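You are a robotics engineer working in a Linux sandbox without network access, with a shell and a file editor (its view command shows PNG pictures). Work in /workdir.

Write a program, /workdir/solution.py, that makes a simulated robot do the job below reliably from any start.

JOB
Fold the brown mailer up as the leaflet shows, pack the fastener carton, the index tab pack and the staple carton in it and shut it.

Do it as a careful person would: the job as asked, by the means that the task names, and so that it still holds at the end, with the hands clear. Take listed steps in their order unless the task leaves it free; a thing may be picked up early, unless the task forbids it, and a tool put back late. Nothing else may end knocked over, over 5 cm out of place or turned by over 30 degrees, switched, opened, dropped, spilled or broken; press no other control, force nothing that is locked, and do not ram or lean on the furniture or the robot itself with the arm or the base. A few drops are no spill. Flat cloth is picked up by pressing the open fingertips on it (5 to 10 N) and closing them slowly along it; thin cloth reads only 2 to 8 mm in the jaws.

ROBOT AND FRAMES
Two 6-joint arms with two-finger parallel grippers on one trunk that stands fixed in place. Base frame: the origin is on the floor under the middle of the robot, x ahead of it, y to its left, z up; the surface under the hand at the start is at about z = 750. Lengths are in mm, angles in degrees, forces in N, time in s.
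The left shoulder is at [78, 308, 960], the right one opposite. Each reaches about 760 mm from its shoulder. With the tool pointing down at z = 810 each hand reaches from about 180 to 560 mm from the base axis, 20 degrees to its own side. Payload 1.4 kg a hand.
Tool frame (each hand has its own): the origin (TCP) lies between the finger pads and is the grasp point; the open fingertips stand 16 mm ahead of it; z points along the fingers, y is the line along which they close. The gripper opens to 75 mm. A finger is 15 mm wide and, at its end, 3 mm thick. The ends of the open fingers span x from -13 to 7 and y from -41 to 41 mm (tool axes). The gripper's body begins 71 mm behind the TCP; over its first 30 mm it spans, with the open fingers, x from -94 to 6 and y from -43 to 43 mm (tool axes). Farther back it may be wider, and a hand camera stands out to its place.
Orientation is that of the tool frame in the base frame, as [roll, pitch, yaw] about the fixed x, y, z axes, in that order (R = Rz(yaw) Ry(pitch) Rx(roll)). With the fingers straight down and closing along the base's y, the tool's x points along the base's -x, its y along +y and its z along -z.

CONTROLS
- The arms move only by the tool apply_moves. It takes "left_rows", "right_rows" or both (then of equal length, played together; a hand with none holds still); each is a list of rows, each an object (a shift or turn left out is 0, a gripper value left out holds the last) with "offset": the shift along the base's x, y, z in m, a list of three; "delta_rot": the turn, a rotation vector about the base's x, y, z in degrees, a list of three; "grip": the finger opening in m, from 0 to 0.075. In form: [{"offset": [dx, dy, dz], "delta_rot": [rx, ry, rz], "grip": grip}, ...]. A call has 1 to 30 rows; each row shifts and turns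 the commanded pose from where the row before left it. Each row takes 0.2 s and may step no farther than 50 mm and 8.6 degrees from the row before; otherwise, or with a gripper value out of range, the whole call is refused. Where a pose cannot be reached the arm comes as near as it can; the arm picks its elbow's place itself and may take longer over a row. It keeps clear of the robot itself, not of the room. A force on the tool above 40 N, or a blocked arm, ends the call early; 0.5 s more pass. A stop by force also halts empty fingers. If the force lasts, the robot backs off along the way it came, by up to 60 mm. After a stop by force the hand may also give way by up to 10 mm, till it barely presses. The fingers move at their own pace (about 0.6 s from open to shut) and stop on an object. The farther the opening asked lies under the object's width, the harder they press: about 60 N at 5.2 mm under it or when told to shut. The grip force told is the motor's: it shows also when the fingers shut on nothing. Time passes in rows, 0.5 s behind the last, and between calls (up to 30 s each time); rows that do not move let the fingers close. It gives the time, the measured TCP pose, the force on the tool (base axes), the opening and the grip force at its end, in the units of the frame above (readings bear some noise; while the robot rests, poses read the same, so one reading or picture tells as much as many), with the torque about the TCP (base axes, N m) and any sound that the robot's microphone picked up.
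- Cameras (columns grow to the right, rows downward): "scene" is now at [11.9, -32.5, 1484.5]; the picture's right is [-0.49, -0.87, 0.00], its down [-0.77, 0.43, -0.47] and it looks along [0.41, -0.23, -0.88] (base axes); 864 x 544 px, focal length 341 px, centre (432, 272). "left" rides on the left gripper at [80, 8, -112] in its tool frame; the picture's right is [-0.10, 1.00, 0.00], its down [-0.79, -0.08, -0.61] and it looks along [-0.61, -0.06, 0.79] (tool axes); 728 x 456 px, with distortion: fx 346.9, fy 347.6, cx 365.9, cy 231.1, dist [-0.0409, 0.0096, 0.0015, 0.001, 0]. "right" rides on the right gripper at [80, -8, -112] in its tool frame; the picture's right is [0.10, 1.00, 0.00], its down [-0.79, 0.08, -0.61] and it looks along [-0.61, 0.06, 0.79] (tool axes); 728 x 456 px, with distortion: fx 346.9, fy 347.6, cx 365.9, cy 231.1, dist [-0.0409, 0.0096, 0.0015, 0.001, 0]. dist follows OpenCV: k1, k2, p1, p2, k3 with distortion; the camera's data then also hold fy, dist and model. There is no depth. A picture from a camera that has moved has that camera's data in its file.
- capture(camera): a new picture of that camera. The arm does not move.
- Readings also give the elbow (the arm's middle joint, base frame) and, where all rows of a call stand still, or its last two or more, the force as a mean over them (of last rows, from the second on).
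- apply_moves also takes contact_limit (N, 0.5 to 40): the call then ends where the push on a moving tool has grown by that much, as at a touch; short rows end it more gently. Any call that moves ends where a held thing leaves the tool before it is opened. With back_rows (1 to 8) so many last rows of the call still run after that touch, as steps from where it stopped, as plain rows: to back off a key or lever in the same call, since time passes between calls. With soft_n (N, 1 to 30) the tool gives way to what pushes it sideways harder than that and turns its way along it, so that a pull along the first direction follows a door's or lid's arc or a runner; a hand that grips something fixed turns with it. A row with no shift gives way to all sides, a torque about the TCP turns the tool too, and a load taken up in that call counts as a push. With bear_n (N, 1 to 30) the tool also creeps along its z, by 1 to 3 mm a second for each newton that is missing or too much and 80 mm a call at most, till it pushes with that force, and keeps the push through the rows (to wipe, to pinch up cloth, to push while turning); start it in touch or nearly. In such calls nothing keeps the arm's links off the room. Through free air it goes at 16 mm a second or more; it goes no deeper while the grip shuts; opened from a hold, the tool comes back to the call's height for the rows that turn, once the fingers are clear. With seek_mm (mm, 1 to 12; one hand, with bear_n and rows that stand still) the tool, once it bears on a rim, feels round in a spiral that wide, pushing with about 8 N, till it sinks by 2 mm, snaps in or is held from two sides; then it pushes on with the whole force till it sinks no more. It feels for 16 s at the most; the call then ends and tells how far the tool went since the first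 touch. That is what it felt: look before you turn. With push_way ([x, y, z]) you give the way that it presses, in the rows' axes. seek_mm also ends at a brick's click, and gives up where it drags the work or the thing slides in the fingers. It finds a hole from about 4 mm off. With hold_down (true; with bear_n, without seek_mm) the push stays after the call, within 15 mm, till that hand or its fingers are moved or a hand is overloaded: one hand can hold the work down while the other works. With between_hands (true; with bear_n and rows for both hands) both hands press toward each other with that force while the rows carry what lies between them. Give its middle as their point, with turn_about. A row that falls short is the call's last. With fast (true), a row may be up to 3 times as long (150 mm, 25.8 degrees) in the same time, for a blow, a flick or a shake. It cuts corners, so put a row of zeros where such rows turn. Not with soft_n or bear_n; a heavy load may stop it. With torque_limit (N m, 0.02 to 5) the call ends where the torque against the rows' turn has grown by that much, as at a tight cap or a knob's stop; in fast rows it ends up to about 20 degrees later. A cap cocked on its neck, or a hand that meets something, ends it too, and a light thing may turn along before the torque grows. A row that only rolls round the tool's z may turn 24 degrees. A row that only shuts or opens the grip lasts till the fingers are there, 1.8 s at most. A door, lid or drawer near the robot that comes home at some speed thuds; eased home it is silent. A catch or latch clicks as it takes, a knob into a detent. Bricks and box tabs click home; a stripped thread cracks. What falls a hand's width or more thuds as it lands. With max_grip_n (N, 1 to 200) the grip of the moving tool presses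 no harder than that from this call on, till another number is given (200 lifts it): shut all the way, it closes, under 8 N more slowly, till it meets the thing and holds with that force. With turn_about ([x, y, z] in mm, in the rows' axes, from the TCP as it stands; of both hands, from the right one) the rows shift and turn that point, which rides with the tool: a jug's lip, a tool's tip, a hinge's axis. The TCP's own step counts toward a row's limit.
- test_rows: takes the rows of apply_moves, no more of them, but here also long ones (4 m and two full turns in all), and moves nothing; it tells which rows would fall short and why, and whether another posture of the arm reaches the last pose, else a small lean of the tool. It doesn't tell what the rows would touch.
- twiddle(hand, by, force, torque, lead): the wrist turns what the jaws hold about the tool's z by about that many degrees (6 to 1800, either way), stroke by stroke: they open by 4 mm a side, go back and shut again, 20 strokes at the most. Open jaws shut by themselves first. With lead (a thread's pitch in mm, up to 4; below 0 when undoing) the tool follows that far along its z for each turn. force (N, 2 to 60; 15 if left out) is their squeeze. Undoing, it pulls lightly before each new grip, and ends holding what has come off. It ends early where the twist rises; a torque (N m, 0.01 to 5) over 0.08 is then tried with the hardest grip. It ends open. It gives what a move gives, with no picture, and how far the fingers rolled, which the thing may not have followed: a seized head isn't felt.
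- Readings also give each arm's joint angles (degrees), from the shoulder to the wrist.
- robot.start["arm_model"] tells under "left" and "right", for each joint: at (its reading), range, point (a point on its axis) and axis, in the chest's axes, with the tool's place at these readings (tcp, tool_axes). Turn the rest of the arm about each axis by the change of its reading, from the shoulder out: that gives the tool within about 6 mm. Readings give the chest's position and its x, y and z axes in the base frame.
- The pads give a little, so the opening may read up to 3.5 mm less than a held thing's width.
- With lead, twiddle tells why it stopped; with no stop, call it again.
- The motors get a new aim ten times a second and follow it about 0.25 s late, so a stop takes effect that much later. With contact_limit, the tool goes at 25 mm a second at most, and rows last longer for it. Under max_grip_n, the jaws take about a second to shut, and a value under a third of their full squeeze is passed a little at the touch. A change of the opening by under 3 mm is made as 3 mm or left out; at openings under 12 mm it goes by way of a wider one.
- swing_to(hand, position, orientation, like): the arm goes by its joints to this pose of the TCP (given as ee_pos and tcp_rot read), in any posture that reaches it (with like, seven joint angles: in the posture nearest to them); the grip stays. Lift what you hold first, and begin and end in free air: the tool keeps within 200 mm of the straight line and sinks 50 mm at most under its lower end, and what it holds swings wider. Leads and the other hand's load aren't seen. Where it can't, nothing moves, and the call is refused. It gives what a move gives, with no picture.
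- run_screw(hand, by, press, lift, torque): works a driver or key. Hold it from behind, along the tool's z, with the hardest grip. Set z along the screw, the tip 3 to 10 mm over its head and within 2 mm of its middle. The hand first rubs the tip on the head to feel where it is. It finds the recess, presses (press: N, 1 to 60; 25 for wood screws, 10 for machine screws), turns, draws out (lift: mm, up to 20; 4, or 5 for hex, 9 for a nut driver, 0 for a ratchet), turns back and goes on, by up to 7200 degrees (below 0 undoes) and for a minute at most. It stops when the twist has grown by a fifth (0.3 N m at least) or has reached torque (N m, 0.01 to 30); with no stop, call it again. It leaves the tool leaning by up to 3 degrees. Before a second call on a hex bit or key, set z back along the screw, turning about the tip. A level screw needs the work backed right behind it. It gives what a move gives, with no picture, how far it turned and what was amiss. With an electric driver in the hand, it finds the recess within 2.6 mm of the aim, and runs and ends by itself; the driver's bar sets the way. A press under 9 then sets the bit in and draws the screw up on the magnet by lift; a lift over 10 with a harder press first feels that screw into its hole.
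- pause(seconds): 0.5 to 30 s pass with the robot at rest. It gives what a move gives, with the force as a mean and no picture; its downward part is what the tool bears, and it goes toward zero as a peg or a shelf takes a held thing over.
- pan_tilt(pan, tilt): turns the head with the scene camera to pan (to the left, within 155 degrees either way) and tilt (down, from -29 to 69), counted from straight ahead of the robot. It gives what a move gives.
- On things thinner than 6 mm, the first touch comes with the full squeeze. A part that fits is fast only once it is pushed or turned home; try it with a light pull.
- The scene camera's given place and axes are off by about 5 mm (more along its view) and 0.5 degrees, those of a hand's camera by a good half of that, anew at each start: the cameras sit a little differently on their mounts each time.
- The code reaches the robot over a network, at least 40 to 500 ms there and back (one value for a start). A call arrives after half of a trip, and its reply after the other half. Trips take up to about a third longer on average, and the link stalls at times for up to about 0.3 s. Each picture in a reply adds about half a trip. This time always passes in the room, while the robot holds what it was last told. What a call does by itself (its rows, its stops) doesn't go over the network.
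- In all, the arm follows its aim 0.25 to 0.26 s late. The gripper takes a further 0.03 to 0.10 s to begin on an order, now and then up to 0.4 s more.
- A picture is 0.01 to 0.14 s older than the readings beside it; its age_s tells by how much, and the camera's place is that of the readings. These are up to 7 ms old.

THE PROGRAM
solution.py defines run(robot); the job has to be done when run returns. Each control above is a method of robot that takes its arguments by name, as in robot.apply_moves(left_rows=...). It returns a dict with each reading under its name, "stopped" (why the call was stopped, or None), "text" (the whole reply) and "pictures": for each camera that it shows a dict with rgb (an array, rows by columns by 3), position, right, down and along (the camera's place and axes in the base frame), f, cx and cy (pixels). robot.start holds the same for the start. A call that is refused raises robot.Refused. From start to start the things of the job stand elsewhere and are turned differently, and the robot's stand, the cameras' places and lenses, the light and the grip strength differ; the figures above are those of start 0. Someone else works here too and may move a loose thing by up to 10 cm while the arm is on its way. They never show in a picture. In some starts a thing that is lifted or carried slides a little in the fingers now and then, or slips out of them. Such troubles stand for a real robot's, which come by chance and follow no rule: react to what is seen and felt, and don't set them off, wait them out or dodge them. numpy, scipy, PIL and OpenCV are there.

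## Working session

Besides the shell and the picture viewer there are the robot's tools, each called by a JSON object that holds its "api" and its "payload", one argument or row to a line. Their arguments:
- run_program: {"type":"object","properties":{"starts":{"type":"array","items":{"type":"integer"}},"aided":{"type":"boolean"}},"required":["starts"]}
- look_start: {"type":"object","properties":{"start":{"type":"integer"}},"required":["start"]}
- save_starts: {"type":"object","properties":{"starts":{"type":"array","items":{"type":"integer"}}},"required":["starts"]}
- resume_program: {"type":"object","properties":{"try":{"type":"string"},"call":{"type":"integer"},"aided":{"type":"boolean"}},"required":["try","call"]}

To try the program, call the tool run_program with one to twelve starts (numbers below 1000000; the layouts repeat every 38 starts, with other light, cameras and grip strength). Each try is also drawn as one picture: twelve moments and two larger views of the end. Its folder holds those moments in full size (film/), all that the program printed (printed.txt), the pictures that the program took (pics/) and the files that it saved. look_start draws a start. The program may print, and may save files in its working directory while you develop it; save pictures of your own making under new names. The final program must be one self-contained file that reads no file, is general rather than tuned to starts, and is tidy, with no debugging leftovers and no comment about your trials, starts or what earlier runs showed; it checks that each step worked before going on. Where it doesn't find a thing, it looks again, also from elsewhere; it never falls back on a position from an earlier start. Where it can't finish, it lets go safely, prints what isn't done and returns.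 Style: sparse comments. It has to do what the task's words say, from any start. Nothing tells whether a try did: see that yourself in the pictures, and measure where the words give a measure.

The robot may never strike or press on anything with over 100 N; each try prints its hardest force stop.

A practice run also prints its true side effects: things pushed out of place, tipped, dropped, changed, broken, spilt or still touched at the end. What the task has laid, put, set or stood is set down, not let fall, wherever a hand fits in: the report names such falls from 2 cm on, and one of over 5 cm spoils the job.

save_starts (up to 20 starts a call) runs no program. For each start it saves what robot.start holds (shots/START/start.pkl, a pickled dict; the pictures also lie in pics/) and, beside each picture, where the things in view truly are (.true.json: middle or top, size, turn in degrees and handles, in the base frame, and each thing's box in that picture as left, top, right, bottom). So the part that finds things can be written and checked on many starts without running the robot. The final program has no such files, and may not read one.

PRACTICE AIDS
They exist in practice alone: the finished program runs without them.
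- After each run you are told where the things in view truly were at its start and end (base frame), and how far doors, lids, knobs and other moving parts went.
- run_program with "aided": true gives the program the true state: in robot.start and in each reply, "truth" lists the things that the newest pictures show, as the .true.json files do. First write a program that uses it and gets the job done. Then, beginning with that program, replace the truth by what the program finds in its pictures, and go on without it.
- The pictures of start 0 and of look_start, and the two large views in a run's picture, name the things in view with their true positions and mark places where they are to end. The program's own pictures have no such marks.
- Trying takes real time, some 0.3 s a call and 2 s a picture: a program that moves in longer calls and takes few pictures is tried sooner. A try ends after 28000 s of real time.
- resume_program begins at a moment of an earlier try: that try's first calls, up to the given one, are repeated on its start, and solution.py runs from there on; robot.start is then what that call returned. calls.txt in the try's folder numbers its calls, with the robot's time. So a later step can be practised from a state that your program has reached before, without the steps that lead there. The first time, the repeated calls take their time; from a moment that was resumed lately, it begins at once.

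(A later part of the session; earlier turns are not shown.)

```bash
cd /workdir; sed -n 1,250p src/e_job.py
```

```text
from d_rig import *


# ---------------------------------------------------------------- the job

PARK = {'left': leaning('left', (250, 450, 960)), 'right': leaning('right', (250, -450, 960))}
OTHER = {'left': 'right', 'right': 'left'}
SET_TIME = 8
CLEAR = 100
MIDDLE = vec(2, 0, 16)


def reach_of(hand, p):
    return np.hypot(p[0] - 60, p[1] - (300 if hand == 'left' else -300))


def at_ease(hand, T):
    q = inverse(hand, T)
    return slack(q) > 10 and q[2] > 54


def lean_for(hand, p, least=0, roll=0):
    """The least lean at which a hand's fingertips get to p with the joints well off their stops."""
    return next((a for a in range(least, 40, 2) if at_ease(hand, leaning(hand, p, a, roll, TIP))), 40)


class Job:
    def __init__(self, rig):
        self.rig = rig
        self.M = np.eye(4)
        self.folds = {}
        self.places = []
        self.colours = {}
        self.home = None

    def note(self, tag, *cams):
        pass

    def to(self, hand, p, pose, grip=None, push=(0, 0, 0), speed=120):
        """A stop for the hand's working point, all in the mailer's frame."""
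        R = stance(*pose) if len(pose) == 3 and np.ndim(pose) == 1 else pose
        T = self.M @ frame(vec(*p) - R @ self.rig.arms[hand].point, R)
        return To(T, grip, self.M[:3, :3] @ vec(*push), speed)

    def where(self, hand):
        arm = self.rig.arms[hand]
        return apply(inv(self.M) @ arm.pose, arm.point)

    def park(self, *hands):
        self.rig.swing({h: (PARK[h], None) for h in hands})

    # ------------------------------------------------------------ finding and placing the blank

    def find_blank(self):
        for pan in (-15, -35, 5):
            self.rig.take(self.rig.call('pan_tilt', pan=pan, tilt=60))
            view = self.rig.look('scene')
            seen, agreed = fit_blank(view, spot_blank(view), (8, 5, 3, 2))
            if agreed > .7:
                X = view.T @ inv(seen)
                return flat(X[0, 3], X[1, 3], yaw_of(X)), view, seen
        raise Trouble('the flat mailer is nowhere to be seen')

    def survey(self):
        """Finds the blank and uses it as a target to calibrate both arms."""
        rig = self.rig
        for _ in range(3):
            M, view, seen = self.find_blank()
            kept = len(rig.sightings), len(rig.tips), len(self.places)
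            X = view.told @ inv(seen)
            self.places.append(flat(X[0, 3], X[1, 3], yaw_of(X)))
            for h in HANDS:
                for back, up, lean, roll in ((40, 115, 10, 0), (10, 60, 24, 55), (10, 60, 10, -55), (30, 50, 34, 0)):
                    p = M[:3, 3] + rz(heading(h, M[:3, 3])) @ vec(-back, 0, up)
                    p[0] = max(p[0], 330)
                    while not at_ease(h, leaning(h, p, lean_for(h, p, lean, roll), roll, TIP)) and reach_of(h, p) > 400:
                        p = p + rz(heading(h, p)) @ vec(-8, 0, 2)
                    rig.swing({h: (leaning(h, p, lean_for(h, p, lean, roll), roll, TIP), 75)})
                    shot = rig.look(h)
                    T, agreed = fit_blank(shot, M, (24, 20, 16, 12, 8, 5, 3, 3), rough=True)
                    if agreed > .6:
                        rig.sightings.append((h, shot.q, T, len(self.places) - 1))
                        rig.tips += [(shot, tip, uv) for tip, uv in find_fingertips(shot, rig.arms[h].opening)]
                        M = rig.calibrate(self.places)
                        self.colours[h] = shot.colour_at(apply(M, BLANK_FACE))
                self.park(h)
            _, again, still = self.find_blank()
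            counts = [sum(s[0] == h for s in rig.sightings[kept[0]:]) for h in HANDS]
            self.note(f'survey {counts} {rig.misfit:.2f} {M[:2, 3]} {yaw_of(M):.1f}')
            if min(counts) >= 3 and gap(view.told @ inv(seen), again.told @ inv(still))[0] < 8 and rig.misfit < 2:
                rig.scene_error = inv(again.told) @ M @ still
                self.M = M
                self.colours['scene'] = again.colour_at(apply(again.T @ inv(still), BLANK_FACE))
                return
            del rig.sightings[kept[0]:], rig.tips[kept[1]:], self.places[kept[2]:]
        raise Trouble('the mailer could not be measured')

    def workplace(self):
        """Where the blank is folded: clear of the goods board and short of the leaflet."""
        view = self.rig.look('scene')
        xs, ys = np.arange(600, 900, 3.), np.arange(-380, -80, 3.)
        top = view.from_above(flat(0, 0, 0), xs, ys)
        card = view.colour_at(apply(self.M, BLANK_FACE))
        white = ((top[..., 2] > 1.15 * card[2]) & (top[..., 2] > .78 * top[..., 0])).mean(0) > .08
        foot = xs[white.argmax()] if white.any() else xs[-1]
        self.note(f'leaflet {foot}')
        return flat(np.clip(foot - 312, 368, 388), -232, WORK_YAW)

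    def drag(self, goal):
        """Slides the flat blank with one fingertip of each hand."""
        rig = self.rig
        n = int(max(gap(self.M, goal)[0] / 25, gap(self.M, goal)[1] / 6, 1)) + 1
        way = [blend(self.M, goal, t) for t in np.linspace(0, 1, n + 1)]
        spots = [(s * u, v, CARD) for s in (1, -1) for u, v in
                 ((70, -95), (70, -30), (70, 30), (70, 90), (60, 160), (50, 265), (115, -85), (115, 85), (110, 188),
                  (130, -35), (130, 35), (205, -30), (205, 30))]
        tracks = np.array([apply(T, spots) for T in way])
        nearest = np.array([T[0, 3] - 60 for T in way])[:, None]
        ease = {h: np.minimum(np.minimum(620 - reach_of(h, tracks.T).T, reach_of(h, tracks.T).T - 230),
                              2 * (tracks[..., 0] - np.maximum(nearest, 250)) + 40).min(0) for h in HANDS}
        apart = tracks[:, :, None] - tracks[:, None]
        score = np.minimum(np.minimum(ease['left'][:, None], ease['right'][None]),
                           np.minimum(np.linalg.norm(apart[0], axis=-1) - 230, apart[..., 1].min(0) - 110))
        chosen = dict(zip(HANDS, np.unravel_index(score.argmax(), score.shape)))
        self.note(f'drag {[spots[k] for k in chosen.values()]} {score.max():.0f}')
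        stops = {}
        for h, k in chosen.items():
            track = tracks[:, k]
            rig.arms[h].point = TIP
            lean = max(lean_for(h, p, 8) for p in track)
            poses = [leaning(h, p, lean, 0, TIP) for p in track]
            pull = [2.7 * unit(d + 1e-6) + (0, 0, -9) for d in np.diff(track, axis=0)]
            stops[h] = ([To(shifted(poses[0], (0, 0, 12))), To(poses[0], speed=25), To(poses[0], push=(0, 0, -9), speed=30)],
                        [To(poses[0], push=pull[0])] + [To(T, push=f, speed=200) for T, f in zip(poses[1:], pull)])
        rig.swing({h: (shifted(s[0][0].T, (0, 0, 50)), 0) for h, s in stops.items()})
        rig.both({h: s[0] for h, s in stops.items()})
        rig.play({h: [To(blend(A.T, B.T, t, rig.arms[h].point), 0, B.push) for A, B in zip(s[1][:1] + s[1], s[1])
                      for t in (.34, .67, 1)] for h, s in stops.items()})
        for _ in range(8):
            short = {h: (apply(a.goal, TIP) - apply(a.pose, TIP)) * (1, 1, 0) for h, a in rig.arms.items()}
            self.note(f'short {list(short.values())}')
            if max(map(np.linalg.norm, short.values())) < 4:
                break
            rig.play({h: [To(a.goal, 0, a.push + .1 * np.clip(short[h], -7, 7))] * 2 for h, a in rig.arms.items()})
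        rig.both({h: [To(a.pose, push=(0, 0, -9), speed=30)] for h, a in rig.arms.items()})
        self.rise(*HANDS)
        self.park(*HANDS)

    def place_blank(self):
        self.survey()
        goal = self.workplace()
        self.home = goal[:2, 3]
        for _ in range(5):
            far, turned = gap(self.M, goal)
            if far < 9 and turned < 3:
                break
            self.drag(goal)
            self.M = self.find_blank()[0]
            self.note(f'dragged {self.M[:2, 3]} {yaw_of(self.M):.1f}')
        else:
            raise Trouble('the blank does not follow the fingers')
        self.survey()

    # ------------------------------------------------------------ hands on the card

    def locate(self, loose=(), unsure=(), camera='scene'):
        """Measures the mailer's place and some folds; those in unsure may lie anywhere."""
        view = self.rig.look(camera)
        view.learn_card(self.colours[camera])
        loose = {'place': 8, **{name: 6 for name in loose}}
        M, folds, support = fit_mailer([view], self.M, self.folds, loose, (8, 6, 4, 3, 2))
        for name in unsure:
            folds[name] = max(range(-40, 125, 3), key=lambda a: Edges(view, M, {**folds, name: a}).score())
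            loose[name] = 3
        if unsure:
            M, folds, support = fit_mailer([view], M, folds, loose, (3, 2, 2))
        self.M, self.folds = M, folds
        self.note(f'located {self.M[:2, 3]} {yaw_of(self.M):.1f} ' + ' '.join(f'{k}={self.folds[k]:.1f}({support[k][0]}/{support[k][1]})' for k in loose if k in PANELS)
                  + f' {np.sum(list(support.values()), 0)}')

    def spot(self, name, u, v, angle=None, z=0):
        """A point of a panel that is folded by an angle, and the way that its inner face looks."""
        T = placed(self.folds if angle is None else {**self.folds, name: angle}, name)
        return apply(T, (u, v, z)), T[:3, 2]

    def aloft(self, hand, T, height):
        """A pose raised till the fingertips are that high, and leant as far as the arm needs."""
        tip = apply(T, TIP)
        T = shifted(T, (0, 0, max(TABLE + height - tip[2], 0)))
        tip, axis = apply(T, TIP), rz(heading(hand, tip)) @ vec(0, -1, 0)
        poses = [frame(tip - R @ TIP, R) for R in (from_rotvec(a * axis) @ T[:3, :3] for a in range(0, 30, 3))]
        return next((P for P in poses if at_ease(hand, P)), poses[-1])

    def rise(self, *hands, height=CLEAR):
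        arms = self.rig.arms
        self.rig.both({h: [To(arms[h].goal, speed=40), To(self.aloft(h, arms[h].goal, height))] for h in hands})

    def over(self, hand, stop, height=CLEAR):
        """Brings a hand through the air to above a stop."""
        if apply(self.rig.arms[hand].goal, TIP)[2] < TABLE + height - 3:
            self.rise(hand, height=height)
        self.rig.swing({hand: (self.aloft(hand, stop.T, height), stop.grip)})

    def hold(self, hand, u, v, pose, force=20):
        """Pins the card to the table with a shut hand."""
        self.rig.arms[hand].point = TIP
        self.over(hand, self.to(hand, (u, v, 0), pose, 0))
        self.rig.move(hand, self.to(hand, (u, v, 22), pose), self.to(hand, (u, v, CARD), pose, speed=25),
                      self.to(hand, (u, v, CARD), pose, push=(0, 0, -force), speed=25))
        self.folds['base'] = 0
        self.note(f'hold {hand}')

    def pinch(self, hand, name, u, v, R, opening=36, depth=25):
        """Takes a panel by its faces, the fingertips at (u, v) of it."""
        rig = self.rig
        rig.arms[hand].point = MIDDLE
        T = placed(self.folds, name)
        p, R = apply(T, (u, v, CARD / 2)), T[:3, :3] @ R
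        before = self.to(hand, p - (depth + 12) * R[:, 2], R, opening)
        self.over(hand, before)
        rig.move(hand, before, self.to(hand, p, R, speed=60))
        rig.settle(hand)
        rig.move(hand, *[self.to(hand, p, R, g, speed=40) for g in (14, 8, 0, 0, 0, 0)])
        self.note(f'pinched {name}')
        if not .5 < rig.arms[hand].opening < 5:
            raise Trouble(f'the {name} is not between the fingers')

    def carry(self, hand, name, M, press=3, **folds):
        """Moves the mailer, and changes folds, by the panel that a hand has pinched."""
        arm = self.rig.arms[hand]
        grasp = inv(self.M @ placed(self.folds, name)) @ arm.goal
        stops = []
        for t in np.linspace(0, 1, 7)[1:]:
            now = {**self.folds, **{k: self.folds.get(k, 0) * (1 - t) + a * t for k, a in folds.items()}}
            stops.append(To(blend(self.M, M, t) @ placed(now, name) @ grasp, push=(0, 0, -press * (not now['base'])), speed=60))
        self.rig.move(hand, *stops)
        self.M, self.folds = M, now

    def press(self, hand, force):
        self.rig.move(hand, To(self.rig.arms[hand].goal, push=(0, 0, -force), speed=25))

    def let_go(self, hand, opening=24):
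        T = self.rig.arms[hand].goal
        self.rig.move(hand, To(T, speed=30), *[To(T, opening)] * 3, To(shifted(T, -35 * T[:3, 2]), speed=70))
        self.rise(hand)

    def peel(self, hand, name, edge, pose, force, angle):
        """Raises a panel off the table by the friction of a fingertip that presses on its cut edge."""
        rig, panel, edge, R = self.rig, PANELS[name], vec(*edge, 0), stance(*pose)
        out, lever = panel.out, (edge - panel.pivot) @ panel.out
```

```bash
cd /workdir; sed -n 250,475p src/e_job.py; cat src/dbg.py
```

```text
        out, lever = panel.out, (edge - panel.pivot) @ panel.out
        rig.arms[hand].point = vec(6, 20 * np.sign(R[:, 1] @ out), 16)
        pin = rig.here(OTHER[hand])

        def braced(share):
            return To(pin.T, push=pin.push + self.M[:3, :3] @ (share * force * out), speed=10)

        def tipped(a):
            return from_rotvec(a * np.cross((0, 0, 1), out)) @ R

        def pressing(a, speed):
            T = panel.fold(a)
            push = T[:3, :3] @ (-force * np.interp(a, (0, 9), (.7, 1)) * out + (0, 0, min(a / 7, 1.4)))
            return self.to(hand, apply(T, edge), tipped(a / 2), push=push, speed=speed)

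        self.over(hand, self.to(hand, edge + 8 * out, R, 40))
        for _ in range(3):
            rig.move(hand, self.to(hand, edge + 8 * out + (0, 0, 8), R, speed=90))
            rig.settle(hand)
            rig.move(hand, self.to(hand, edge + 7 * out, R, push=(0, 0, -2), speed=18),
                     self.to(hand, edge, R, push=(0, 0, -2), speed=18))
            rig.both({hand: [self.to(hand, edge, R, push=-.7 * force * out + (0, 0, -2), speed=10)], OTHER[hand]: [braced(.6)]})
            rig.move(hand, pressing(0, 5), pressing(250 / lever, 6), pressing(600 / lever, 12),
                     *[pressing(a, lever / 4.5) for a in np.linspace(600 / lever, angle, 7)[1:]])
            slid = (edge - apply(inv(panel.fold(angle)), self.where(hand))) @ out
            self.note(f'peeled {slid:.1f}', 'scene')
            rig.both({hand: [To(rig.arms[hand].goal, speed=12)], OTHER[hand]: [braced(0)]})
            rig.move(hand, self.to(hand, edge + 9 * out + (0, 0, 10), tipped(17), speed=50))
            if slid < 1.8 * force:
                return
            force *= 1.12
        raise Trouble('the card does not come off the table')

    def sweep(self, hand, name, u, v, angles, pose, moment, z=0, speed=50):
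        """Takes a fingertip round a panel's hinge, pushing on its outer face; pose depends on the angle."""
        lever = (vec(u, v, 0) - PANELS[name].pivot) @ PANELS[name].out
        stops = []
        for a, share in angles:
            p, inward = self.spot(name, u, v, a, z)
            stops.append(self.to(hand, p, pose(a), push=share * moment / lever * inward, speed=speed))
        self.rig.move(hand, *stops)

    def crease(self, hand, name, u, v, start, pose, moment, most=158, last=1, z=0):
        """Folds a panel nearly flat and holds it there, so that it springs back to about a right angle."""
        self.sweep(hand, name, u, v, [(a, np.interp(a, (most - 30, most), (1, last))) for a in np.linspace(start, most, 12)],
                   pose, moment, z)
        self.folds[name] = most
        self.rig.wait(SET_TIME)
        self.note(f'flat {name}', 'scene')
        self.sweep(hand, name, u, v, [(most - 15, .8), (130, .5), (110, .2), (90, 0), (78, 0)], pose, moment, z)
        self.folds[name] = 93
        self.rise(hand)
        self.note(f'set {name}', 'scene', hand)

    # ------------------------------------------------------------ the steps

    def crease_front_wall(self):
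        """Peels the whole front half up about the back wall's crease to get a finger under the front wall."""
        rig, u = self.rig, 52
        self.hold('left', -20, 85, (34, 10, 70), 22)
        self.peel('right', 'base', (u, -126.2), (6, 6, -6), 10, 38)
        self.note('let go', 'scene')

        def pose(a):
            return stance(-14, np.interp(a, (20, 150), (35, 20)), 0)

        rig.move('right', self.to('right', (u, -131, 4), pose(20), speed=30), self.to('right', (u, -116, 4), pose(20), speed=20))
        self.rise('left', height=40)
        spot, pin = (-35, 35), (26, 7, 80)
        rig.move('left', self.to('left', (*spot, 40), pin), self.to('left', (*spot, 15), pin, speed=40),
                 self.to('left', (*spot, CARD), pin, speed=15), self.to('left', (*spot, CARD), pin, push=(0, 0, -24), speed=25))
        self.folds.update(front=15, back=8)
        self.note('pinned', 'scene')
        self.crease('right', 'front', u, -114, 10, pose, 150, 156, 5)
        self.rise('left')
        self.folds.update({'base': 8, 'left front ear': -25, 'right front ear': -25})

    def crease_front_ear(self, s):
        hand, name = SIDE[s], SIDE[s] + ' front ear'

        def pose(a):
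            return stance(-20, 8, np.interp(a, (-50, 165), (0, 55))) if s > 0 else stance(30, 0, 108)

        self.rig.arms[hand].point = MIDDLE
        first = self.to(hand, self.spot(name, s * 130, -95, -62, -4)[0], pose(-62), 0)
        self.over(hand, first)
        self.rig.move(hand, first)
        self.crease(hand, name, s * 130, -95, -45, pose, 55, z=-4)

    def crease_back_ear(self, s):
        """The back wall's crease has kept a slight bend, so a fingertip fits under the ear's far corner."""
        rig, hand, name, v = self.rig, SIDE[s], SIDE[s] + ' back ear', 102

        def pose(a):
            return stance(-s * np.interp(a, (20, 160), (33, 25)), 13 if s > 0 else 8, 90 if s > 0 else 80)

        rig.arms[hand].point = TIP
        self.over(hand, self.to(hand, (s * 156, v, 0), pose(0), 0))
        rig.move(hand, self.to(hand, (s * 156, v, 12), pose(0), speed=90))
        rig.settle(hand)
        rig.move(hand, self.to(hand, (s * 154, v, 1), pose(0), push=(0, 0, -2), speed=18),
                 self.to(hand, (s * 137, v, 1), pose(0), push=(-1.5 * s, 0, -1), speed=18))
        self.note('wedged')
        self.crease(hand, name, s * 130, v, 10, pose, 55, 165, z=-3)

    def crease_ears(self):
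        self.park(*HANDS)
        self.locate(('base', 'back', 'left front ear', 'right front ear'), ('front',))
        self.hold('right', 45, 25, (0, 6, 0), 16)
        self.crease_back_ear(-1)
        self.rise('right')
        self.park(*HANDS)
        self.folds['base'] = self.folds['back']
        self.locate(('base', 'back', 'front'))
        self.pinch('right', 'front', 32, -102, astride(100))
        self.carry('right', 'front', self.M, base=0)
        self.carry('right', 'front', flat(*self.home, EAR_YAW))
        self.press('right', 10)
        self.locate(('back', 'front'))
        self.crease_front_ear(-1)
        self.let_go('right')
        self.park(*HANDS)
        self.folds['base'] = self.folds['back']
        self.locate(('base', 'back', 'front'))
        self.pinch('left', 'front', -50, -102, astride(60))
        self.carry('left', 'front', self.M, base=0)
        self.carry('left', 'front', flat(*self.home, SIDE_YAW))
        self.press('left', 10)
        self.locate(('back', 'front'))
        self.crease_front_ear(1)
        self.crease_back_ear(1)
        self.park('right')

    def raise_back_wall(self):
        """Turns the back wall up by its right ear, grasp after grasp, and keeps hold of it."""
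        name = 'right back ear'
        for _ in range(4):
            self.locate(('back', name))
            start = self.folds['back']
            spot = np.interp(start, (10, 35), (110, 117)), np.interp(start, (10, 35), (85, 95))
            p = self.spot(name, *spot)[0] + (0, 0, 25)
            lean = next((a for a in range(-14, 10, 2) if at_ease('right', self.to('right', p, (0, a, 90)).T)), 10)
            lean = max(lean, start - 52)
            self.pinch('right', name, *spot, astride(180 - lean + start), opening=30)
            goal = min(start + 46 - lean, 92)
            if goal > 88:
                break
            self.carry('right', name, self.M, press=2, back=min(goal, 80))
            self.rig.wait(SET_TIME)
            self.note('raised', 'scene')
            self.carry('right', name, self.M, press=0, back=.63 * self.folds['back'] - 5)
            self.let_go('right')
            self.park('right')
        else:
            raise Trouble('the back wall does not come up')
        self.carry('right', name, self.M, press=2, back=60)
        self.carry('left', 'front', self.M, press=8, front=97)
        self.folds['front'] = 91
        self.let_go('left')
        self.park('left')
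        self.carry('right', name, shifted(self.M, (20, 0, 0)), press=5, back=95)
        self.folds['back'] = 92
        self.press('right', 12)
        self.note('raised', 'scene')
        self.locate(('back', 'front'))

    def ease_back_wall(self):
        """Lets the back wall lean out a little, so that the side wall gets past the lid's wing."""
        arm = self.rig.arms['right']
        self.press('right', 6)
        self.folds['lid'] = -1.2
        for _ in range(5):
            self.locate(('back', 'front'))
            off = 88 - self.folds['back']
            if abs(off) < 1:
                return
            turn = self.M @ PANELS['back'].fold(np.clip(off, -4, 4)) @ inv(self.M)
            self.rig.move('right', To(turn @ arm.goal, push=arm.push, speed=20))

    def roll_side(self, s):
        """Stands an outer wall up, rolls the inner wall over the ears and squeezes its tabs into their slots."""
        rig, hand, holder = self.rig, SIDE[s], SIDE[-s]
        outer, top, inner = (f'{hand} {part}' for part in ('outer', 'top', 'inner'))
        rig.arms[hand].point = TIP
        v = -2

        def finger(p, tu, tv, opening=0, push=(0, 0, 0), speed=50):
            """A stop for the tip of the finger that is nearer to the box's middle."""
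            R = stance(-s * tu, tv, 90)
            return self.to(hand, p + (opening / 2 + 1.5) * R[:, 1] * np.sign(s * R[0, 1]), R, opening, push, speed)

        def on_wall(a, rolled, tu, tv, opening, force):
            T = placed({outer: a, top: rolled / 2, inner: rolled / 2}, inner)
            far = np.interp(a, (10, 70), (222, 205)) + np.interp(rolled, (90, 170), (0, 14))
            return finger(apply(T, (s * far, v, -1.5)), tu, tv, opening, force * T[:3, 2], 35)

        held = rig.here(holder)
        edge = self.M @ frame((-s * 93, 0, 0))
        tilted = edge @ frame(R=ry(-s * 4.5)) @ inv(edge) @ held.T
        self.over(hand, finger(vec(s * 254, v, 0), 33, 10))
        rig.both({hand: [finger(vec(s * 254, v, 14), 33, 10, speed=90)], holder: [To(tilted, push=held.push / 2, speed=15)]})
        rig.settle(hand)
        self.note('tilted', 'scene')
        rig.move(hand, finger(vec(s * 250, v, 4), 33, 10, speed=25), finger(vec(s * 222, v, 4), 33, 10, speed=25))
        rig.move(holder, To(held.T, push=held.push, speed=15))
        self.note('wedged', 'scene')
        rig.move(hand, *[on_wall(a, min(a, 12), np.interp(a, (0, 90), (33, 24)), np.interp(a, (0, 70), (10, 32)), 0, 1.2)
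                         for a in np.linspace(8, 90, 8)])
        self.folds.update({outer: 90, top: 6, inner: 6})
        self.note('upright', 'scene')
        for part in (((30, 24, 0), (45, 24, 20)), ((60, 23, 55), (75, 22, 62)), ((90, 20, 62), (110, 16, 56)), ((130, 8, 46),)):
            rig.move(hand, *[on_wall(90, rolled, tu, 34, opening, np.interp(rolled, (30, 50, 130, 160), (4, 3.3, 3, 0))) for rolled, tu, opening in part])
            self.folds.update({top: part[-1][0] / 2, inner: part[-1][0] / 2})
            self.note('rolled', 'scene')
        rig.move(hand, finger(vec(s * 56, v, 30), 3, 34, 40, (0, 0, -3), 30), finger(vec(s * 57, v, 12), 0, 34, 38, (0, 0, -2), 30))
        self.note('deep', 'scene')
        rig.move(hand, *[finger(vec(s * (95 - opening - 1.5), v, 12), 0, 34, opening) for opening in (34, 30, 26, 22, 18, 14, 10)])
        self.note('closed', 'scene')
        T = rig.arms[hand].goal
        rig.move(hand, *[To(T, 0)] * 6)
        self.note('squeezed', 'scene', hand)


WORK_YAW = -52
EAR_YAW = -85
SIDE_YAW = -93
import sys,pickle,os,time
from e_job import *
from PIL import Image
np.set_printoptions(precision=1,suppress=True,linewidth=200)
SHORT={'front wall':'F','back wall':'B','left front ear':'lfe','right front ear':'rfe','left back ear':'lbe','right back ear':'rbe','left outer wall':'lo','right outer wall':'ro','left wall top':'lt','right wall top':'rt','left inner wall':'li','right inner wall':'ri','lid':'L','left lid wing':'lw','right lid wing':'rw','tuck flap':'T'}
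class DRig(Rig):
    n=0; now=0; full=False; truth={}; quiet=False
    def call(self,name,**args):
        r=super().call(name,**args); self.n+=1; self.now=r.get('time_s',self.now)
        self.truth={t['name'].replace('brown mailer ',''):t for t in r.get('truth',[])}
        if name!='capture':
            odd=[l for l in r['text'].split('\n') if not l.startswith(('time_s','left_','right_','chest','head pan','left joints','right joints'))]
            if odd: print('   !!',self.n,*odd)
        return r
    def state(self):
        t=self.truth; m=t.get('brown mailer')
        s=' '.join(f"{v}={t[k]['now']:.1f}" for k,v in SHORT.items() if k in t and (abs(t[k]['now'])>.25 or self.full))
        return (f"M={m['centre'][0]:.0f},{m['centre'][1]:.0f},{m['centre'][2]:.0f} {m['yaw']:.0f} t{m['tilt']} " if m else '')+s
    def tell(self,tag,M=np.eye(4),hands=HANDS,cams=('scene',)):
        tr={}
        for c in cams:
            v=self.look(c); tr.update(self.truth); Image.fromarray(v.rgb).save(f'v_{self.n:03d}_{tag.replace(" ","_")}_{c}.jpg',quality=90)
        if cams: self.truth=tr
        s=''
        for h in hands:
            a=self.arms[h]; s+=f" {h[0]}: p={apply(inv(M),a.pose[:3,3])} e={M[:3,:3].T@(a.pose[:3,3]-a.goal[:3,3])} o={a.opening:.0f}"
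        print(f'#{self.n} {self.now:.0f}s {tag}:',self.state(),s)
    def save(self,name,**extra):
        d={k:v for k,v in self.__dict__.items() if k!='robot'}
        pickle.dump((d,extra),open(f'ck_{name}.pkl','wb')); print(f'== checkpoint {name} at call {self.n}')
    def load(self,run,name):
        d,extra=pickle.load(open(f'/workdir/runs/{run}/ck_{name}.pkl','rb')); self.__dict__.update(d)
        for a in self.arms.values(): a.__dict__.setdefault('push',np.zeros(3)); a.__dict__.setdefault('point',vec(2,0,16))
        return extra
def begin():
    sys.stdout=open('out.txt','w',buffering=1)
def tool(p,z,y,at=(0,0,0)):
    z=unit(z); y=unit(np.array(y,float)-z*(z@np.array(y,float))); R=np.c_[np.cross(y,z),y,z]
    return frame(np.array(p,float)-R@vec(*at),R)
def link_frames(hand,T):
    q=inverse(hand,T); R=rz(q[0]); p=SHOULDER+R@vec(20,0,0); F=[]
    for turn,link in ((q[1],(0,0,264)),(q[2]-90,(245,0,60)),(q[3],(74,0,0))):
        R=R@ry(turn); p=p+R@vec(*link); F.append(frame(p,R))
    F.append(frame(p,R@rz(90-q[4])))
    F=[MIRROR@f for f in F] if hand=='left' else F
    return np.array(F[:3]+[F[3]]+[T@MIRROR if hand=='left' else T])
_link,_sph=pickle.load(open('/workdir/dev/spheres.pkl','rb'))
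def spheres(hand,T):
    f=link_frames(hand,T)[_link]; return np.einsum('kij,kj->ki',f[:,:3,:3],_sph[:,:3])+f[:,:3,3]
def clear(L,R):
    A,B=spheres('left',L),spheres('right',R)
    return (np.linalg.norm(A[:,None]-B[None],axis=-1)-_sph[:,3][:,None]-_sph[:,3][None]).min()
def room(hand,T):
    s=spheres(hand,T); r=_sph[:,3]; use=_link>=2
    box=np.hypot(np.maximum(s[:,0]-160,0),np.maximum(s[:,2]-885,0))-r
    cyl=np.hypot(s[:,0]-60,s[:,1]-(300 if hand=='left' else -300))-r-62
    return min(box[use].min(),cyl[use].min())

class DJob(Job):
    forces=False
    def note(self,tag,*cams):
        rig=self.rig; tr=dict(rig.truth)
        for c in cams:
            v=rig.look(c); tr.update(rig.truth); Image.fromarray(v.rgb).save(f'v_{rig.n:03d}_{tag.split()[0]}_{c}.jpg',quality=90)
            v.soft=None; v.hidden=v.hidden.astype(np.uint8); pickle.dump((v,rig.truth,self.M,dict(self.folds)),open(f'v_{rig.n:03d}_{tag.split()[0]}_{c}.pkl','wb'))
        rig.truth=tr
        s=''
        for h in HANDS:
            p=self.where(h)
            if np.hypot(*p[:2])<330 and p[2]<190: s+=f" {h[0].upper()}{p}"+(f"o{rig.arms[h].opening:.0f}")+(f" F{self.M[:3,:3].T@rig.arms[h].force}" if self.forces else '')
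        print(f'#{rig.n} {rig.now:.0f}s {tag}:',rig.state(),s)
    def save(self,name):
        for v,_,_ in self.rig.tips: v.rgb=v.soft=v.hidden=None
        self.rig.save(name,**{k:v for k,v in self.__dict__.items() if k!='rig'})
    def load(self,run,name):
        self.__dict__.update(self.rig.load(run,name))
def start(robot,run=None,name=None):
    begin(); job=DJob(DRig(robot))
    if run: job.load(run,name)
    return job

LONG={'front wall':'front','back wall':'back','lid':'lid','tuck flap':'flap'}
for _s in ('left','right'): LONG.update({f'{_s} front ear':f'{_s} front ear',f'{_s} back ear':f'{_s} back ear',f'{_s} outer wall':f'{_s} outer',f'{_s} wall top':f'{_s} top',f'{_s} inner wall':f'{_s} inner',f'{_s} lid wing':f'{_s} wing'})
def true_folds(t): return {v:t[k]['now'] for k,v in LONG.items() if k in t}
def load_view(f):
    v,t,M,folds=pickle.load(open(f,'rb')); v.soft=cv2.GaussianBlur(v.rgb.astype(np.float32),(0,0),.7); v.hidden=v.hidden.astype(np.float32); return v,t,M,folds
def overlay(v,M,folds,z=3,pad=25):
    e=Edges(v,M,folds); e.find(2); lo=np.maximum(e.uv.min(0)-pad,0).astype(int); hi=(e.uv.max(0)+pad).astype(int)
    im=cv2.resize(v.rgb[lo[1]:hi[1],lo[0]:hi[0]],None,fx=z,fy=z,interpolation=cv2.INTER_CUBIC); r=np.abs(e.miss(frames_of(M,folds)))
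    for p,f,d,c in zip(e.uv,e.found,r,e.clear): cv2.circle(im,tuple(((p-lo+.5)*z).astype(int)),1,((0,255,0) if c else (0,255,255)) if f and d<1 else (255,0,0),-1)
    return im
def sheet(ims,cols=3,file='/workdir/dev/v.png',w=None):
    w=w or 1400//cols; ims=[cv2.resize(i,(w,int(i.shape[0]*w/i.shape[1])),interpolation=cv2.INTER_AREA) for i in ims]; h=max(i.shape[0] for i in ims)
    W=np.zeros((h*((len(ims)+cols-1)//cols),w*cols,3),np.uint8)
    for k,i in enumerate(ims): W[k//cols*h:k//cols*h+i.shape[0],k%cols*w:(k%cols+1)*w]=i
    Image.fromarray(W).save(file)
```

```bash
cd /workdir; cat src/c_cam.py
```

```text
from b_box import *


# ---------------------------------------------------------------- pictures

def sample(img, uv, border=None):
    shape = uv.shape[:-1]
    uv = uv.reshape(1, -1, 2) if uv.ndim == 2 else uv
    how = dict(borderMode=cv2.BORDER_REPLICATE) if border is None else dict(borderValue=border)
    out = cv2.remap(img, uv.astype(np.float32), None, cv2.INTER_LINEAR, **how)
    return out.reshape(shape + img.shape[2:])


class View:
    """A picture with its camera; T is the best known pose, told the one that the robot gave."""

    def __init__(self, name, data):
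        self.name = name
        self.rgb = data['rgb']
        self.h, self.w = self.rgb.shape[:2]
        u, _, vt = np.linalg.svd(np.array([data['right'], data['down'], data['along']], float).T)
        self.T = self.told = frame(data['position'], u @ vt)
        self.f = vec(data['f'], data.get('fy', data['f']))
        self.centre = vec(data['cx'], data['cy'])
        self.dist = vec(*data.get('dist', [0] * 5))
        self.soft = cv2.GaussianBlur(self.rgb.astype(np.float32), (0, 0), 0.7)
        self.hidden = np.zeros((self.h, self.w), np.float32)

    def project(self, P, T=None):
        T = self.T if T is None else T
        c = (P - T[:3, 3]) @ T[:3, :3]
        z = np.maximum(c[..., 2], 1e-3)
        x, y = c[..., 0] / z, c[..., 1] / z
        k1, k2, p1, p2, k3 = self.dist
        r2 = np.minimum(x * x + y * y, 3)
        k = 1 + r2 * (k1 + r2 * (k2 + r2 * k3))
        xy = np.stack([x * k + 2 * p1 * x * y + p2 * (r2 + 2 * x * x),
                       y * k + p1 * (r2 + 2 * y * y) + 2 * p2 * x * y], -1)
        return np.clip(xy * self.f + self.centre, -9000, 9000)

    def on_level(self, uv, z):
        K = np.array([[self.f[0], 0, self.centre[0]], [0, self.f[1], self.centre[1]], [0, 0, 1]])
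        n = cv2.undistortPoints(np.asarray(uv, float).reshape(-1, 1, 2), K, self.dist).reshape(-1, 2)
        d = np.c_[n, np.ones(len(n))] @ self.T[:3, :3].T
        return self.T[:3, 3] + d * ((z - self.T[2, 3]) / d[:, 2:])

    def shows(self, uv):
        inside = (uv > 3).all(-1) & (uv < (self.w - 4, self.h - 4)).all(-1)
        return inside & (sample(self.hidden, uv) < .5)

    def hide(self, solids, grow, T=None):
        mask = np.zeros((self.h, self.w), np.uint8)
        for P in solids:
            cv2.fillConvexPoly(mask, cv2.convexHull(self.project(P, T).astype(np.int32)), 1)
        mask = cv2.dilate(mask, np.ones((2 * grow + 1,) * 2, np.uint8))
        self.hidden = np.maximum(self.hidden, mask)

    def from_above(self, T, us, vs):
        """The picture laid out on the plane of the frame T; rows run along vs."""
        U, V = np.meshgrid(us, vs)
        return sample(self.soft, self.project(apply(T, np.stack([U, V, 0 * U], -1))), 0)

    def colour_at(self, P):
        uv = self.project(P)
        uv = uv[self.shows(uv)]
        if len(uv) < 5:
            raise Trouble('the mailer is out of sight')
        return np.median(sample(self.soft, uv), 0)

    def likeness(self, colour, shaded=False):
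        """How much each pixel looks like the card; in shade it is darker and warmer."""
        d = np.log(self.soft + 6) - np.log(colour + 6).astype(np.float32)
        light = d.mean(-1)
        tint = d - light[..., None]
        like = np.exp(-(tint ** 2).sum(-1) / (2 * .13 ** 2)) * np.clip((light + 1.1) / .6, 0, 1)
        if shaded:
            warm = np.exp(-((tint - (.13, 0, -.13)) ** 2).sum(-1) / (2 * .09 ** 2))
            like = np.maximum(like, warm * np.interp(light, (-1.55, -1.25, -.6, -.3), (0, 1, 1, 0)))
        return like.astype(np.float32)

    def learn_card(self, colour):
        self.log, self.like = np.log(self.soft + 6), self.likeness(colour, shaded=True)


# ---------------------------------------------------------------- the flat blank

NOTCH = arc((0, -126.2), 10, 90, 0) + [(89, -126.2)]
SLOTS = [[(84.5, v), (84.5, v + 22), (88.3, v + 22), (88.3, v), (84.5, v)] for v in (19.5, -41.5)]
RIM = [NOTCH, [(u, -v) for u, v in EAR[:0:-1]], [(145, -59), (162, -59)],
       [(164, -54.5), (234.5, -52.5), (234.5, -43)], [(234.5, -18), (234.5, 18)],
       [(234.5, 43), (234.5, 52.5), (164, 54.5)], [(162, 59), (145, 59)], EAR[1:], WING[1:], [(78, 242)] + FLAP[1:] + [(0, 299.9)]]


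def edge_points(chains, step=4):
    """Points along the right half's cut edges and their mirror images, with outward normals."""
    points, normals = [], []
    for chain in chains:
        for a, b in zip(np.array(chain[:-1], float), np.array(chain[1:], float)):
            n = max(1, round(np.linalg.norm(b - a) / step))
            t = unit(b - a)
            for k in range(n):
                p = a + (b - a) * (k + .5) / n
                for s in (1, -1):
                    points.append((s * p[0], p[1], CARD))
                    normals.append((s * t[1], -t[0], 0))
    return np.array(points), np.array(normals)


BLANK_EDGE, BLANK_NORMAL = edge_points(RIM + SLOTS)
BLANK_FACE = np.array([(u, v, CARD) for u in range(-70, 71, 10) for v in range(-100, 220, 10)], float)


def spot_blank(view):
    """Rough pose of the flat blank, by its outline in a top view of the desk."""
    step = 4.
    xs, ys = np.arange(-150, 1100, step), np.arange(-850, 700, step)
    top = view.from_above(flat(0, 0, 0, TABLE + CARD), xs, ys)
    light = np.log(top[..., 1] + top[..., 2] + 12)
    n = 85
    best = (-np.inf,)
    for yaw in np.arange(-180, 180, 3.):
        stencil = np.zeros((2 * n + 1,) * 2, np.float32)
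        for s in (1, -1):
            ij = np.rint((BLANK_EDGE - 6 * s * BLANK_NORMAL) @ rz(yaw).T / step).astype(int) + n
            np.add.at(stencil, (ij[:, 1], ij[:, 0]), s)
        score = cv2.matchTemplate(light, stencil, cv2.TM_CCORR)
        j, i = np.unravel_index(score.argmax(), score.shape)
        best = max(best, (score[j, i], xs[i + n], ys[j + n], yaw))
    return flat(*best[1:])


def swing_onto_blank(view, M, like, span=72):
    """Turns a camera's pose till the blank's outline roughly covers what the picture shows."""
    like = np.where(view.hidden > 0, np.nan, cv2.GaussianBlur(like, (0, 0), 3)).astype(np.float32)
    steps = np.arange(-span, span + 1, 4.)
    shifts = np.stack(np.meshgrid(steps, steps), -1).reshape(-1, 1, 2)
    inner, outer = (apply(M, (BLANK_EDGE + s * BLANK_NORMAL)[::3]) for s in (-4, 4))
    best = (-np.inf,)
    for roll in (-5, -2.5, 0, 2.5, 5):
        T = view.T @ frame(R=rz(roll))
        a, b = (sample(like, view.project(P, T)[None] + shifts, np.nan) for P in (inner, outer))
        score = np.nansum(a - b, 1)
        best = max(best, (score.max(), roll, *shifts[score.argmax(), 0]))
    _, roll, du, dv = best
    tilt = np.degrees(vec(.9 * dv, -.85 * du, 0) / view.f[0])
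    return view.T @ frame(R=rz(roll) @ from_rotvec(tilt))


def find_edges(view, like, colour, uv, normal, reach):
    """For each point, how far along its normal the card ends, and whether an end was seen."""
    s = np.arange(-reach - 2, reach + 2.1, .5)
    line = uv[:, None] + normal[:, None] * s[None, :, None]
    card, rgb = sample(like, line), sample(view.soft, line)
    strength = np.linalg.norm(rgb[:, 2:-6] - rgb[:, 6:-2], axis=-1) / np.linalg.norm(colour)
    strength *= np.clip(card[:, :-8] - .7 * card[:, 8:], 0, 1) * (sample(view.hidden, line)[:, 4:-4] < .5)
    s = s[4:-4]
    i, k = np.arange(len(uv)), np.argmax(strength * (1 - .4 * (s / reach) ** 2), 1)
    slope = np.linalg.norm(rgb[:, 3:-5] - rgb[:, 5:-3], axis=-1)
    w = np.maximum(slope - .5 * slope[i, k][:, None], 0) * (np.abs(s[None] - s[k][:, None]) <= 2)
    return (w * s).sum(1) / (w.sum(1) + 1e-9), (strength[i, k] > .06) & (k > 0) & (k < len(s) - 1)


def fit_blank(view, M, reaches, rough=False):
    """The camera's pose relative to the flat blank, and the share of its outline that agrees."""
    colour = view.colour_at(apply(M, BLANK_FACE))
    like = view.likeness(colour)
    T = inv(M) @ (swing_onto_blank(view, M, like) if rough else view.T)
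    for reach in reaches:
        uv = view.project(BLANK_EDGE, T)
        seen = view.shows(uv)
        if seen.sum() < 40:
            return T, 0.
        P, N, uv = BLANK_EDGE[seen], BLANK_NORMAL[seen], uv[seen]
        along = view.project(P + np.cross((0, 0, .5), N), T) - uv
        normal = along[:, ::-1] * (1, -1) / (np.linalg.norm(along, axis=1, keepdims=True) + 1e-9)
        normal *= np.sign((normal * (view.project(P + .5 * N, T) - uv)).sum(1, keepdims=True))
        d, found = find_edges(view, like, colour, uv, normal, reach)
        target = uv + normal * d[:, None]
        for _ in range(4):
            def miss(x):
                moved = frame(T[:3, 3] + x[:3], from_rotvec(x[3:]) @ T[:3, :3])
                return ((target - view.project(P, moved)) * normal).sum(1)
            r = miss(np.zeros(6))
            J = np.array([(r - miss(e)) / .05 for e in .05 * np.eye(6)]).T
            w = found / (1 + (r / max(.5, reach / 4)) ** 2)
            x = np.linalg.solve(J.T @ (J * w[:, None]) + np.diag([.02] * 3 + [.3] * 3), J.T @ (w * r))
            T = frame(T[:3, 3] + x[:3], from_rotvec(x[3:]) @ T[:3, :3])
    return T, (found & (np.abs(r) < 1)).mean()


def find_fingertips(view, opening):
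    """Where the two fingertips stand out against the card: (tool point, pixel) pairs."""
    mount = camera_mount(view.name)
    grey = view.soft.sum(-1)
    found = []
    for s in (1, -1):
        tip = vec(6, s * (opening / 2 + 1.5), 15.3)
        uv = view.project(tip, mount)
        u0, v0 = int(uv[0]) - 32, int(uv[1]) - 32
        patch = cv2.resize(grey[v0:v0 + 80, u0:u0 + 64], None, fx=4, fy=4, interpolation=cv2.INTER_CUBIC)
        bright, dark = np.percentile(patch, 70), np.percentile(patch[240:], 8)
        _, labels, stats, _ = cv2.connectedComponentsWithStats((patch < (bright + dark) / 2).astype(np.uint8))
        if bright < 1.6 * dark or len(stats) < 2:
            continue
        blob = labels == 1 + stats[1:, cv2.CC_STAT_AREA].argmax()
        top = np.flatnonzero(blob.any(1))[0]
        if top < 8 or top > 240 or not (16 < blob[top + 16].sum() < 64 and blob[top + 60].sum() < 130):
            continue
        u = np.nonzero(blob[top:top + 10])[1].mean()
        found.append((tip, vec(u0 + (u + .5) / 4 - .5, v0 + top / 4 - .5)))
    return found


# ---------------------------------------------------------------- the mailer at any stage

def rims(step=5):
    """Points round each panel: owner, place, outward normal, and the panel whose crease it lies on."""
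    found = []
    for k, (name, panel) in enumerate(PANELS.items()):
        for a, b, n in zip(*panel.sides()):
            count = round(np.linalg.norm(b - a) / step)
            for p in a + (b - a) * (np.arange(count)[:, None] + .5) / max(count, 1):
                crease = -1
                for j, (other, o) in enumerate(PANELS.items()):
                    on_line = o.outline[np.abs((o.outline - o.pivot[:2]) @ o.out[:2]) < .1] @ np.abs(o.out[1::-1])
                    if (name in (other, o.parent) and o.parent and abs((p - o.pivot[:2]) @ o.out[:2]) < .1
                            and on_line.min() < p @ np.abs(o.out[1::-1]) < on_line.max()):
                        crease = j
                found.append((k, *p, CARD / 2, *n, 0, crease))
    found = np.array(found)
    return found[:, 0].astype(int), found[:, 1:4], found[:, 4:7], found[:, 7].astype(int)


RIM_OWNER, RIM_POINT, RIM_NORMAL, RIM_CREASE = rims()
NAMES = list(PANELS)
SIDES = [panel.sides() for panel in PANELS.values()]


def frames_of(M, folds):
    T = {None: M}
    for name, panel in PANELS.items():
        T[name] = T[panel.parent] @ panel.fold(folds.get(name, 0))
    return np.array([T[name] for name in NAMES])


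def carried(F, P):
    return np.einsum('nij,nj->ni', F[:, :3, :3], P) + F[:, :3, 3]


def first_hit(F, eye, P):
    """The panel that the ray from the eye through each point meets first, or -1."""
    near, which = np.full(len(P), np.inf), np.full(len(P), -1)
    for k, (T, (A, _, N)) in enumerate(zip(F, SIDES)):
        o, d = apply(inv(T), eye), (P - eye) @ T[:3, :3]
        t = (np.copysign(CARD / 2, o[2]) + CARD / 2 - o[2]) / (d[:, 2] + 1e-9)
        inside = ((o[:2] + t[:, None] * d[:, :2]) @ N.T < (A * N).sum(1) + .6).all(1)
        hit = inside & (t > 0) & (t < near)
        near[hit], which[hit] = t[hit], k
    return which


class Edges:
    """The mailer's edges that should show in a picture."""

    def __init__(self, view, M, folds, only=None):
        F, eye = frames_of(M, folds), view.T[:3, 3]
        bent = np.array([abs(folds.get(name, 0)) > 30 for name in NAMES] + [True])
        keep = bent[RIM_CREASE] & (True if only is None else np.isin(RIM_OWNER, [NAMES.index(n) for n in only]))
        owner, local, outward = RIM_OWNER[keep], RIM_POINT[keep], RIM_NORMAL[keep]
        P, face = carried(F[owner], local), F[owner, :3, 2]
        out = np.einsum('nij,nj->ni', F[owner, :3, :3], outward)
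        ray = (P - eye) / np.linalg.norm(P - eye, axis=1, keepdims=True)
        across = np.cross(ray, np.cross(face, out))
        across *= np.sign((across * out).sum(1, keepdims=True)) / (np.linalg.norm(across, axis=1, keepdims=True) + 1e-9)
        lift = CARD / 2 * np.sign((across * face).sum(1))
        P, local = P + lift[:, None] * face, local + lift[:, None] * (0, 0, 1)
        pixel = np.linalg.norm(P - eye, axis=1, keepdims=True) / view.f[0]
        own = first_hit(F, eye, P - (CARD + pixel) * across) == owner
        beyond = first_hit(F, eye, P + (1.5 + 2 * pixel) * across)
        alike = (beyond >= 0) & (np.abs((F[beyond, :3, 2] * face).sum(1)) > .94)
        uv = view.project(P)
        keep = own & ~alike & view.shows(uv)
        self.owner, self.local, self.uv, self.clear = owner[keep], local[keep], uv[keep], beyond[keep] < 0
        along = view.project(P + .5 * np.cross(face, out))[keep] - self.uv
        self.normal = along[:, ::-1] * (1, -1) / (np.linalg.norm(along, axis=1, keepdims=True) + 1e-9)
        self.normal *= np.sign((self.normal * (view.project(P + across)[keep] - self.uv)).sum(1, keepdims=True))
        self.view = view

    def strength(self, s):
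        """How much each point's surroundings, s pixels farther out, look like the card's edge."""
        view = self.view
        line = self.uv[:, None] + self.normal[:, None] * np.asarray(s, float)[None, :, None]
        step = self.normal[:, None]
        a, b = sample(view.log, line - step), sample(view.log, line + step)
        inside, outside = sample(view.like, line - 2 * step), sample(view.like, line + 2 * step)
        cut = np.linalg.norm(a - b, axis=-1) * (sample(view.hidden, line) < .5)
        return cut * np.where(self.clear[:, None], np.clip(inside - .7 * outside, 0, 1), inside * outside)

    def find(self, reach):
        s = np.arange(-reach - 1, reach + 1.1, .5)
        e = self.strength(s)
        i, k = np.arange(len(e)), np.argmax(e * (1 - .4 * (s / reach) ** 2), 1)
        w = np.maximum(e - .6 * e[i, k][:, None], 0) * (np.abs(s[None] - s[k][:, None]) <= 2)
        self.target = self.uv + self.normal * ((w * s).sum(1) / (w.sum(1) + 1e-9))[:, None]
        self.found = (e[i, k] > .05) & (k > 0) & (k < len(s) - 1)

    def miss(self, F):
        return ((self.target - self.view.project(carried(F[self.owner], self.local))) * self.normal).sum(1)

    def score(self):
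        return (np.clip(self.strength((-.7, 0, .7)).max(1) / .15, 0, 1) - .4).sum() if len(self.uv) else 0


def family(name):
    return [name] + [n for child, panel in PANELS.items() if panel.parent == name for n in family(child)]


def fit_mailer(views, M, folds, loose, reaches=(6, 4, 3, 2)):
    """Fits the mailer's place and the folds in loose (each with its spread) to pictures."""
    names = [n for n in loose if n in PANELS]
    spread = vec(*[loose.get('place', .01)] * 2, loose.get('place', .01) / 2, *[loose[n] for n in names])

    def state(x):
        return M @ frame((x[0], x[1], 0), rz(x[2])), {**folds, **{n: folds.get(n, 0) + d for n, d in zip(names, x[3:])}}

    x = 0 * spread
    for reach in reaches:
        edges = [e for e in (Edges(view, *state(x)) for view in views) if len(e.uv)]
        if not edges:
            raise Trouble('the mailer is out of sight')
        for e in edges:
            e.find(reach)

        def miss(x):
            F = frames_of(*state(x))
            return np.concatenate([e.miss(F) for e in edges])

        found, r = np.concatenate([e.found for e in edges]), miss(x)
        J = np.array([(r - miss(x + d)) / .05 for d in .05 * np.eye(len(x))]).T
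        step = 0 * x
        for _ in range(4):
            w = found / (1 + ((r - J @ step) / max(.5, reach / 4)) ** 2)
            step = np.linalg.solve(J.T @ (J * w[:, None]) + np.diag(spread ** -2), J.T @ (w * r) - x / spread ** 2)
        x = x + step
    good, owner = found & (np.abs(r - J @ step) < 1), np.concatenate([e.owner for e in edges])
    return *state(x), {n: (good[owner == k].sum(), (owner == k).sum()) for k, n in enumerate(NAMES)}
```

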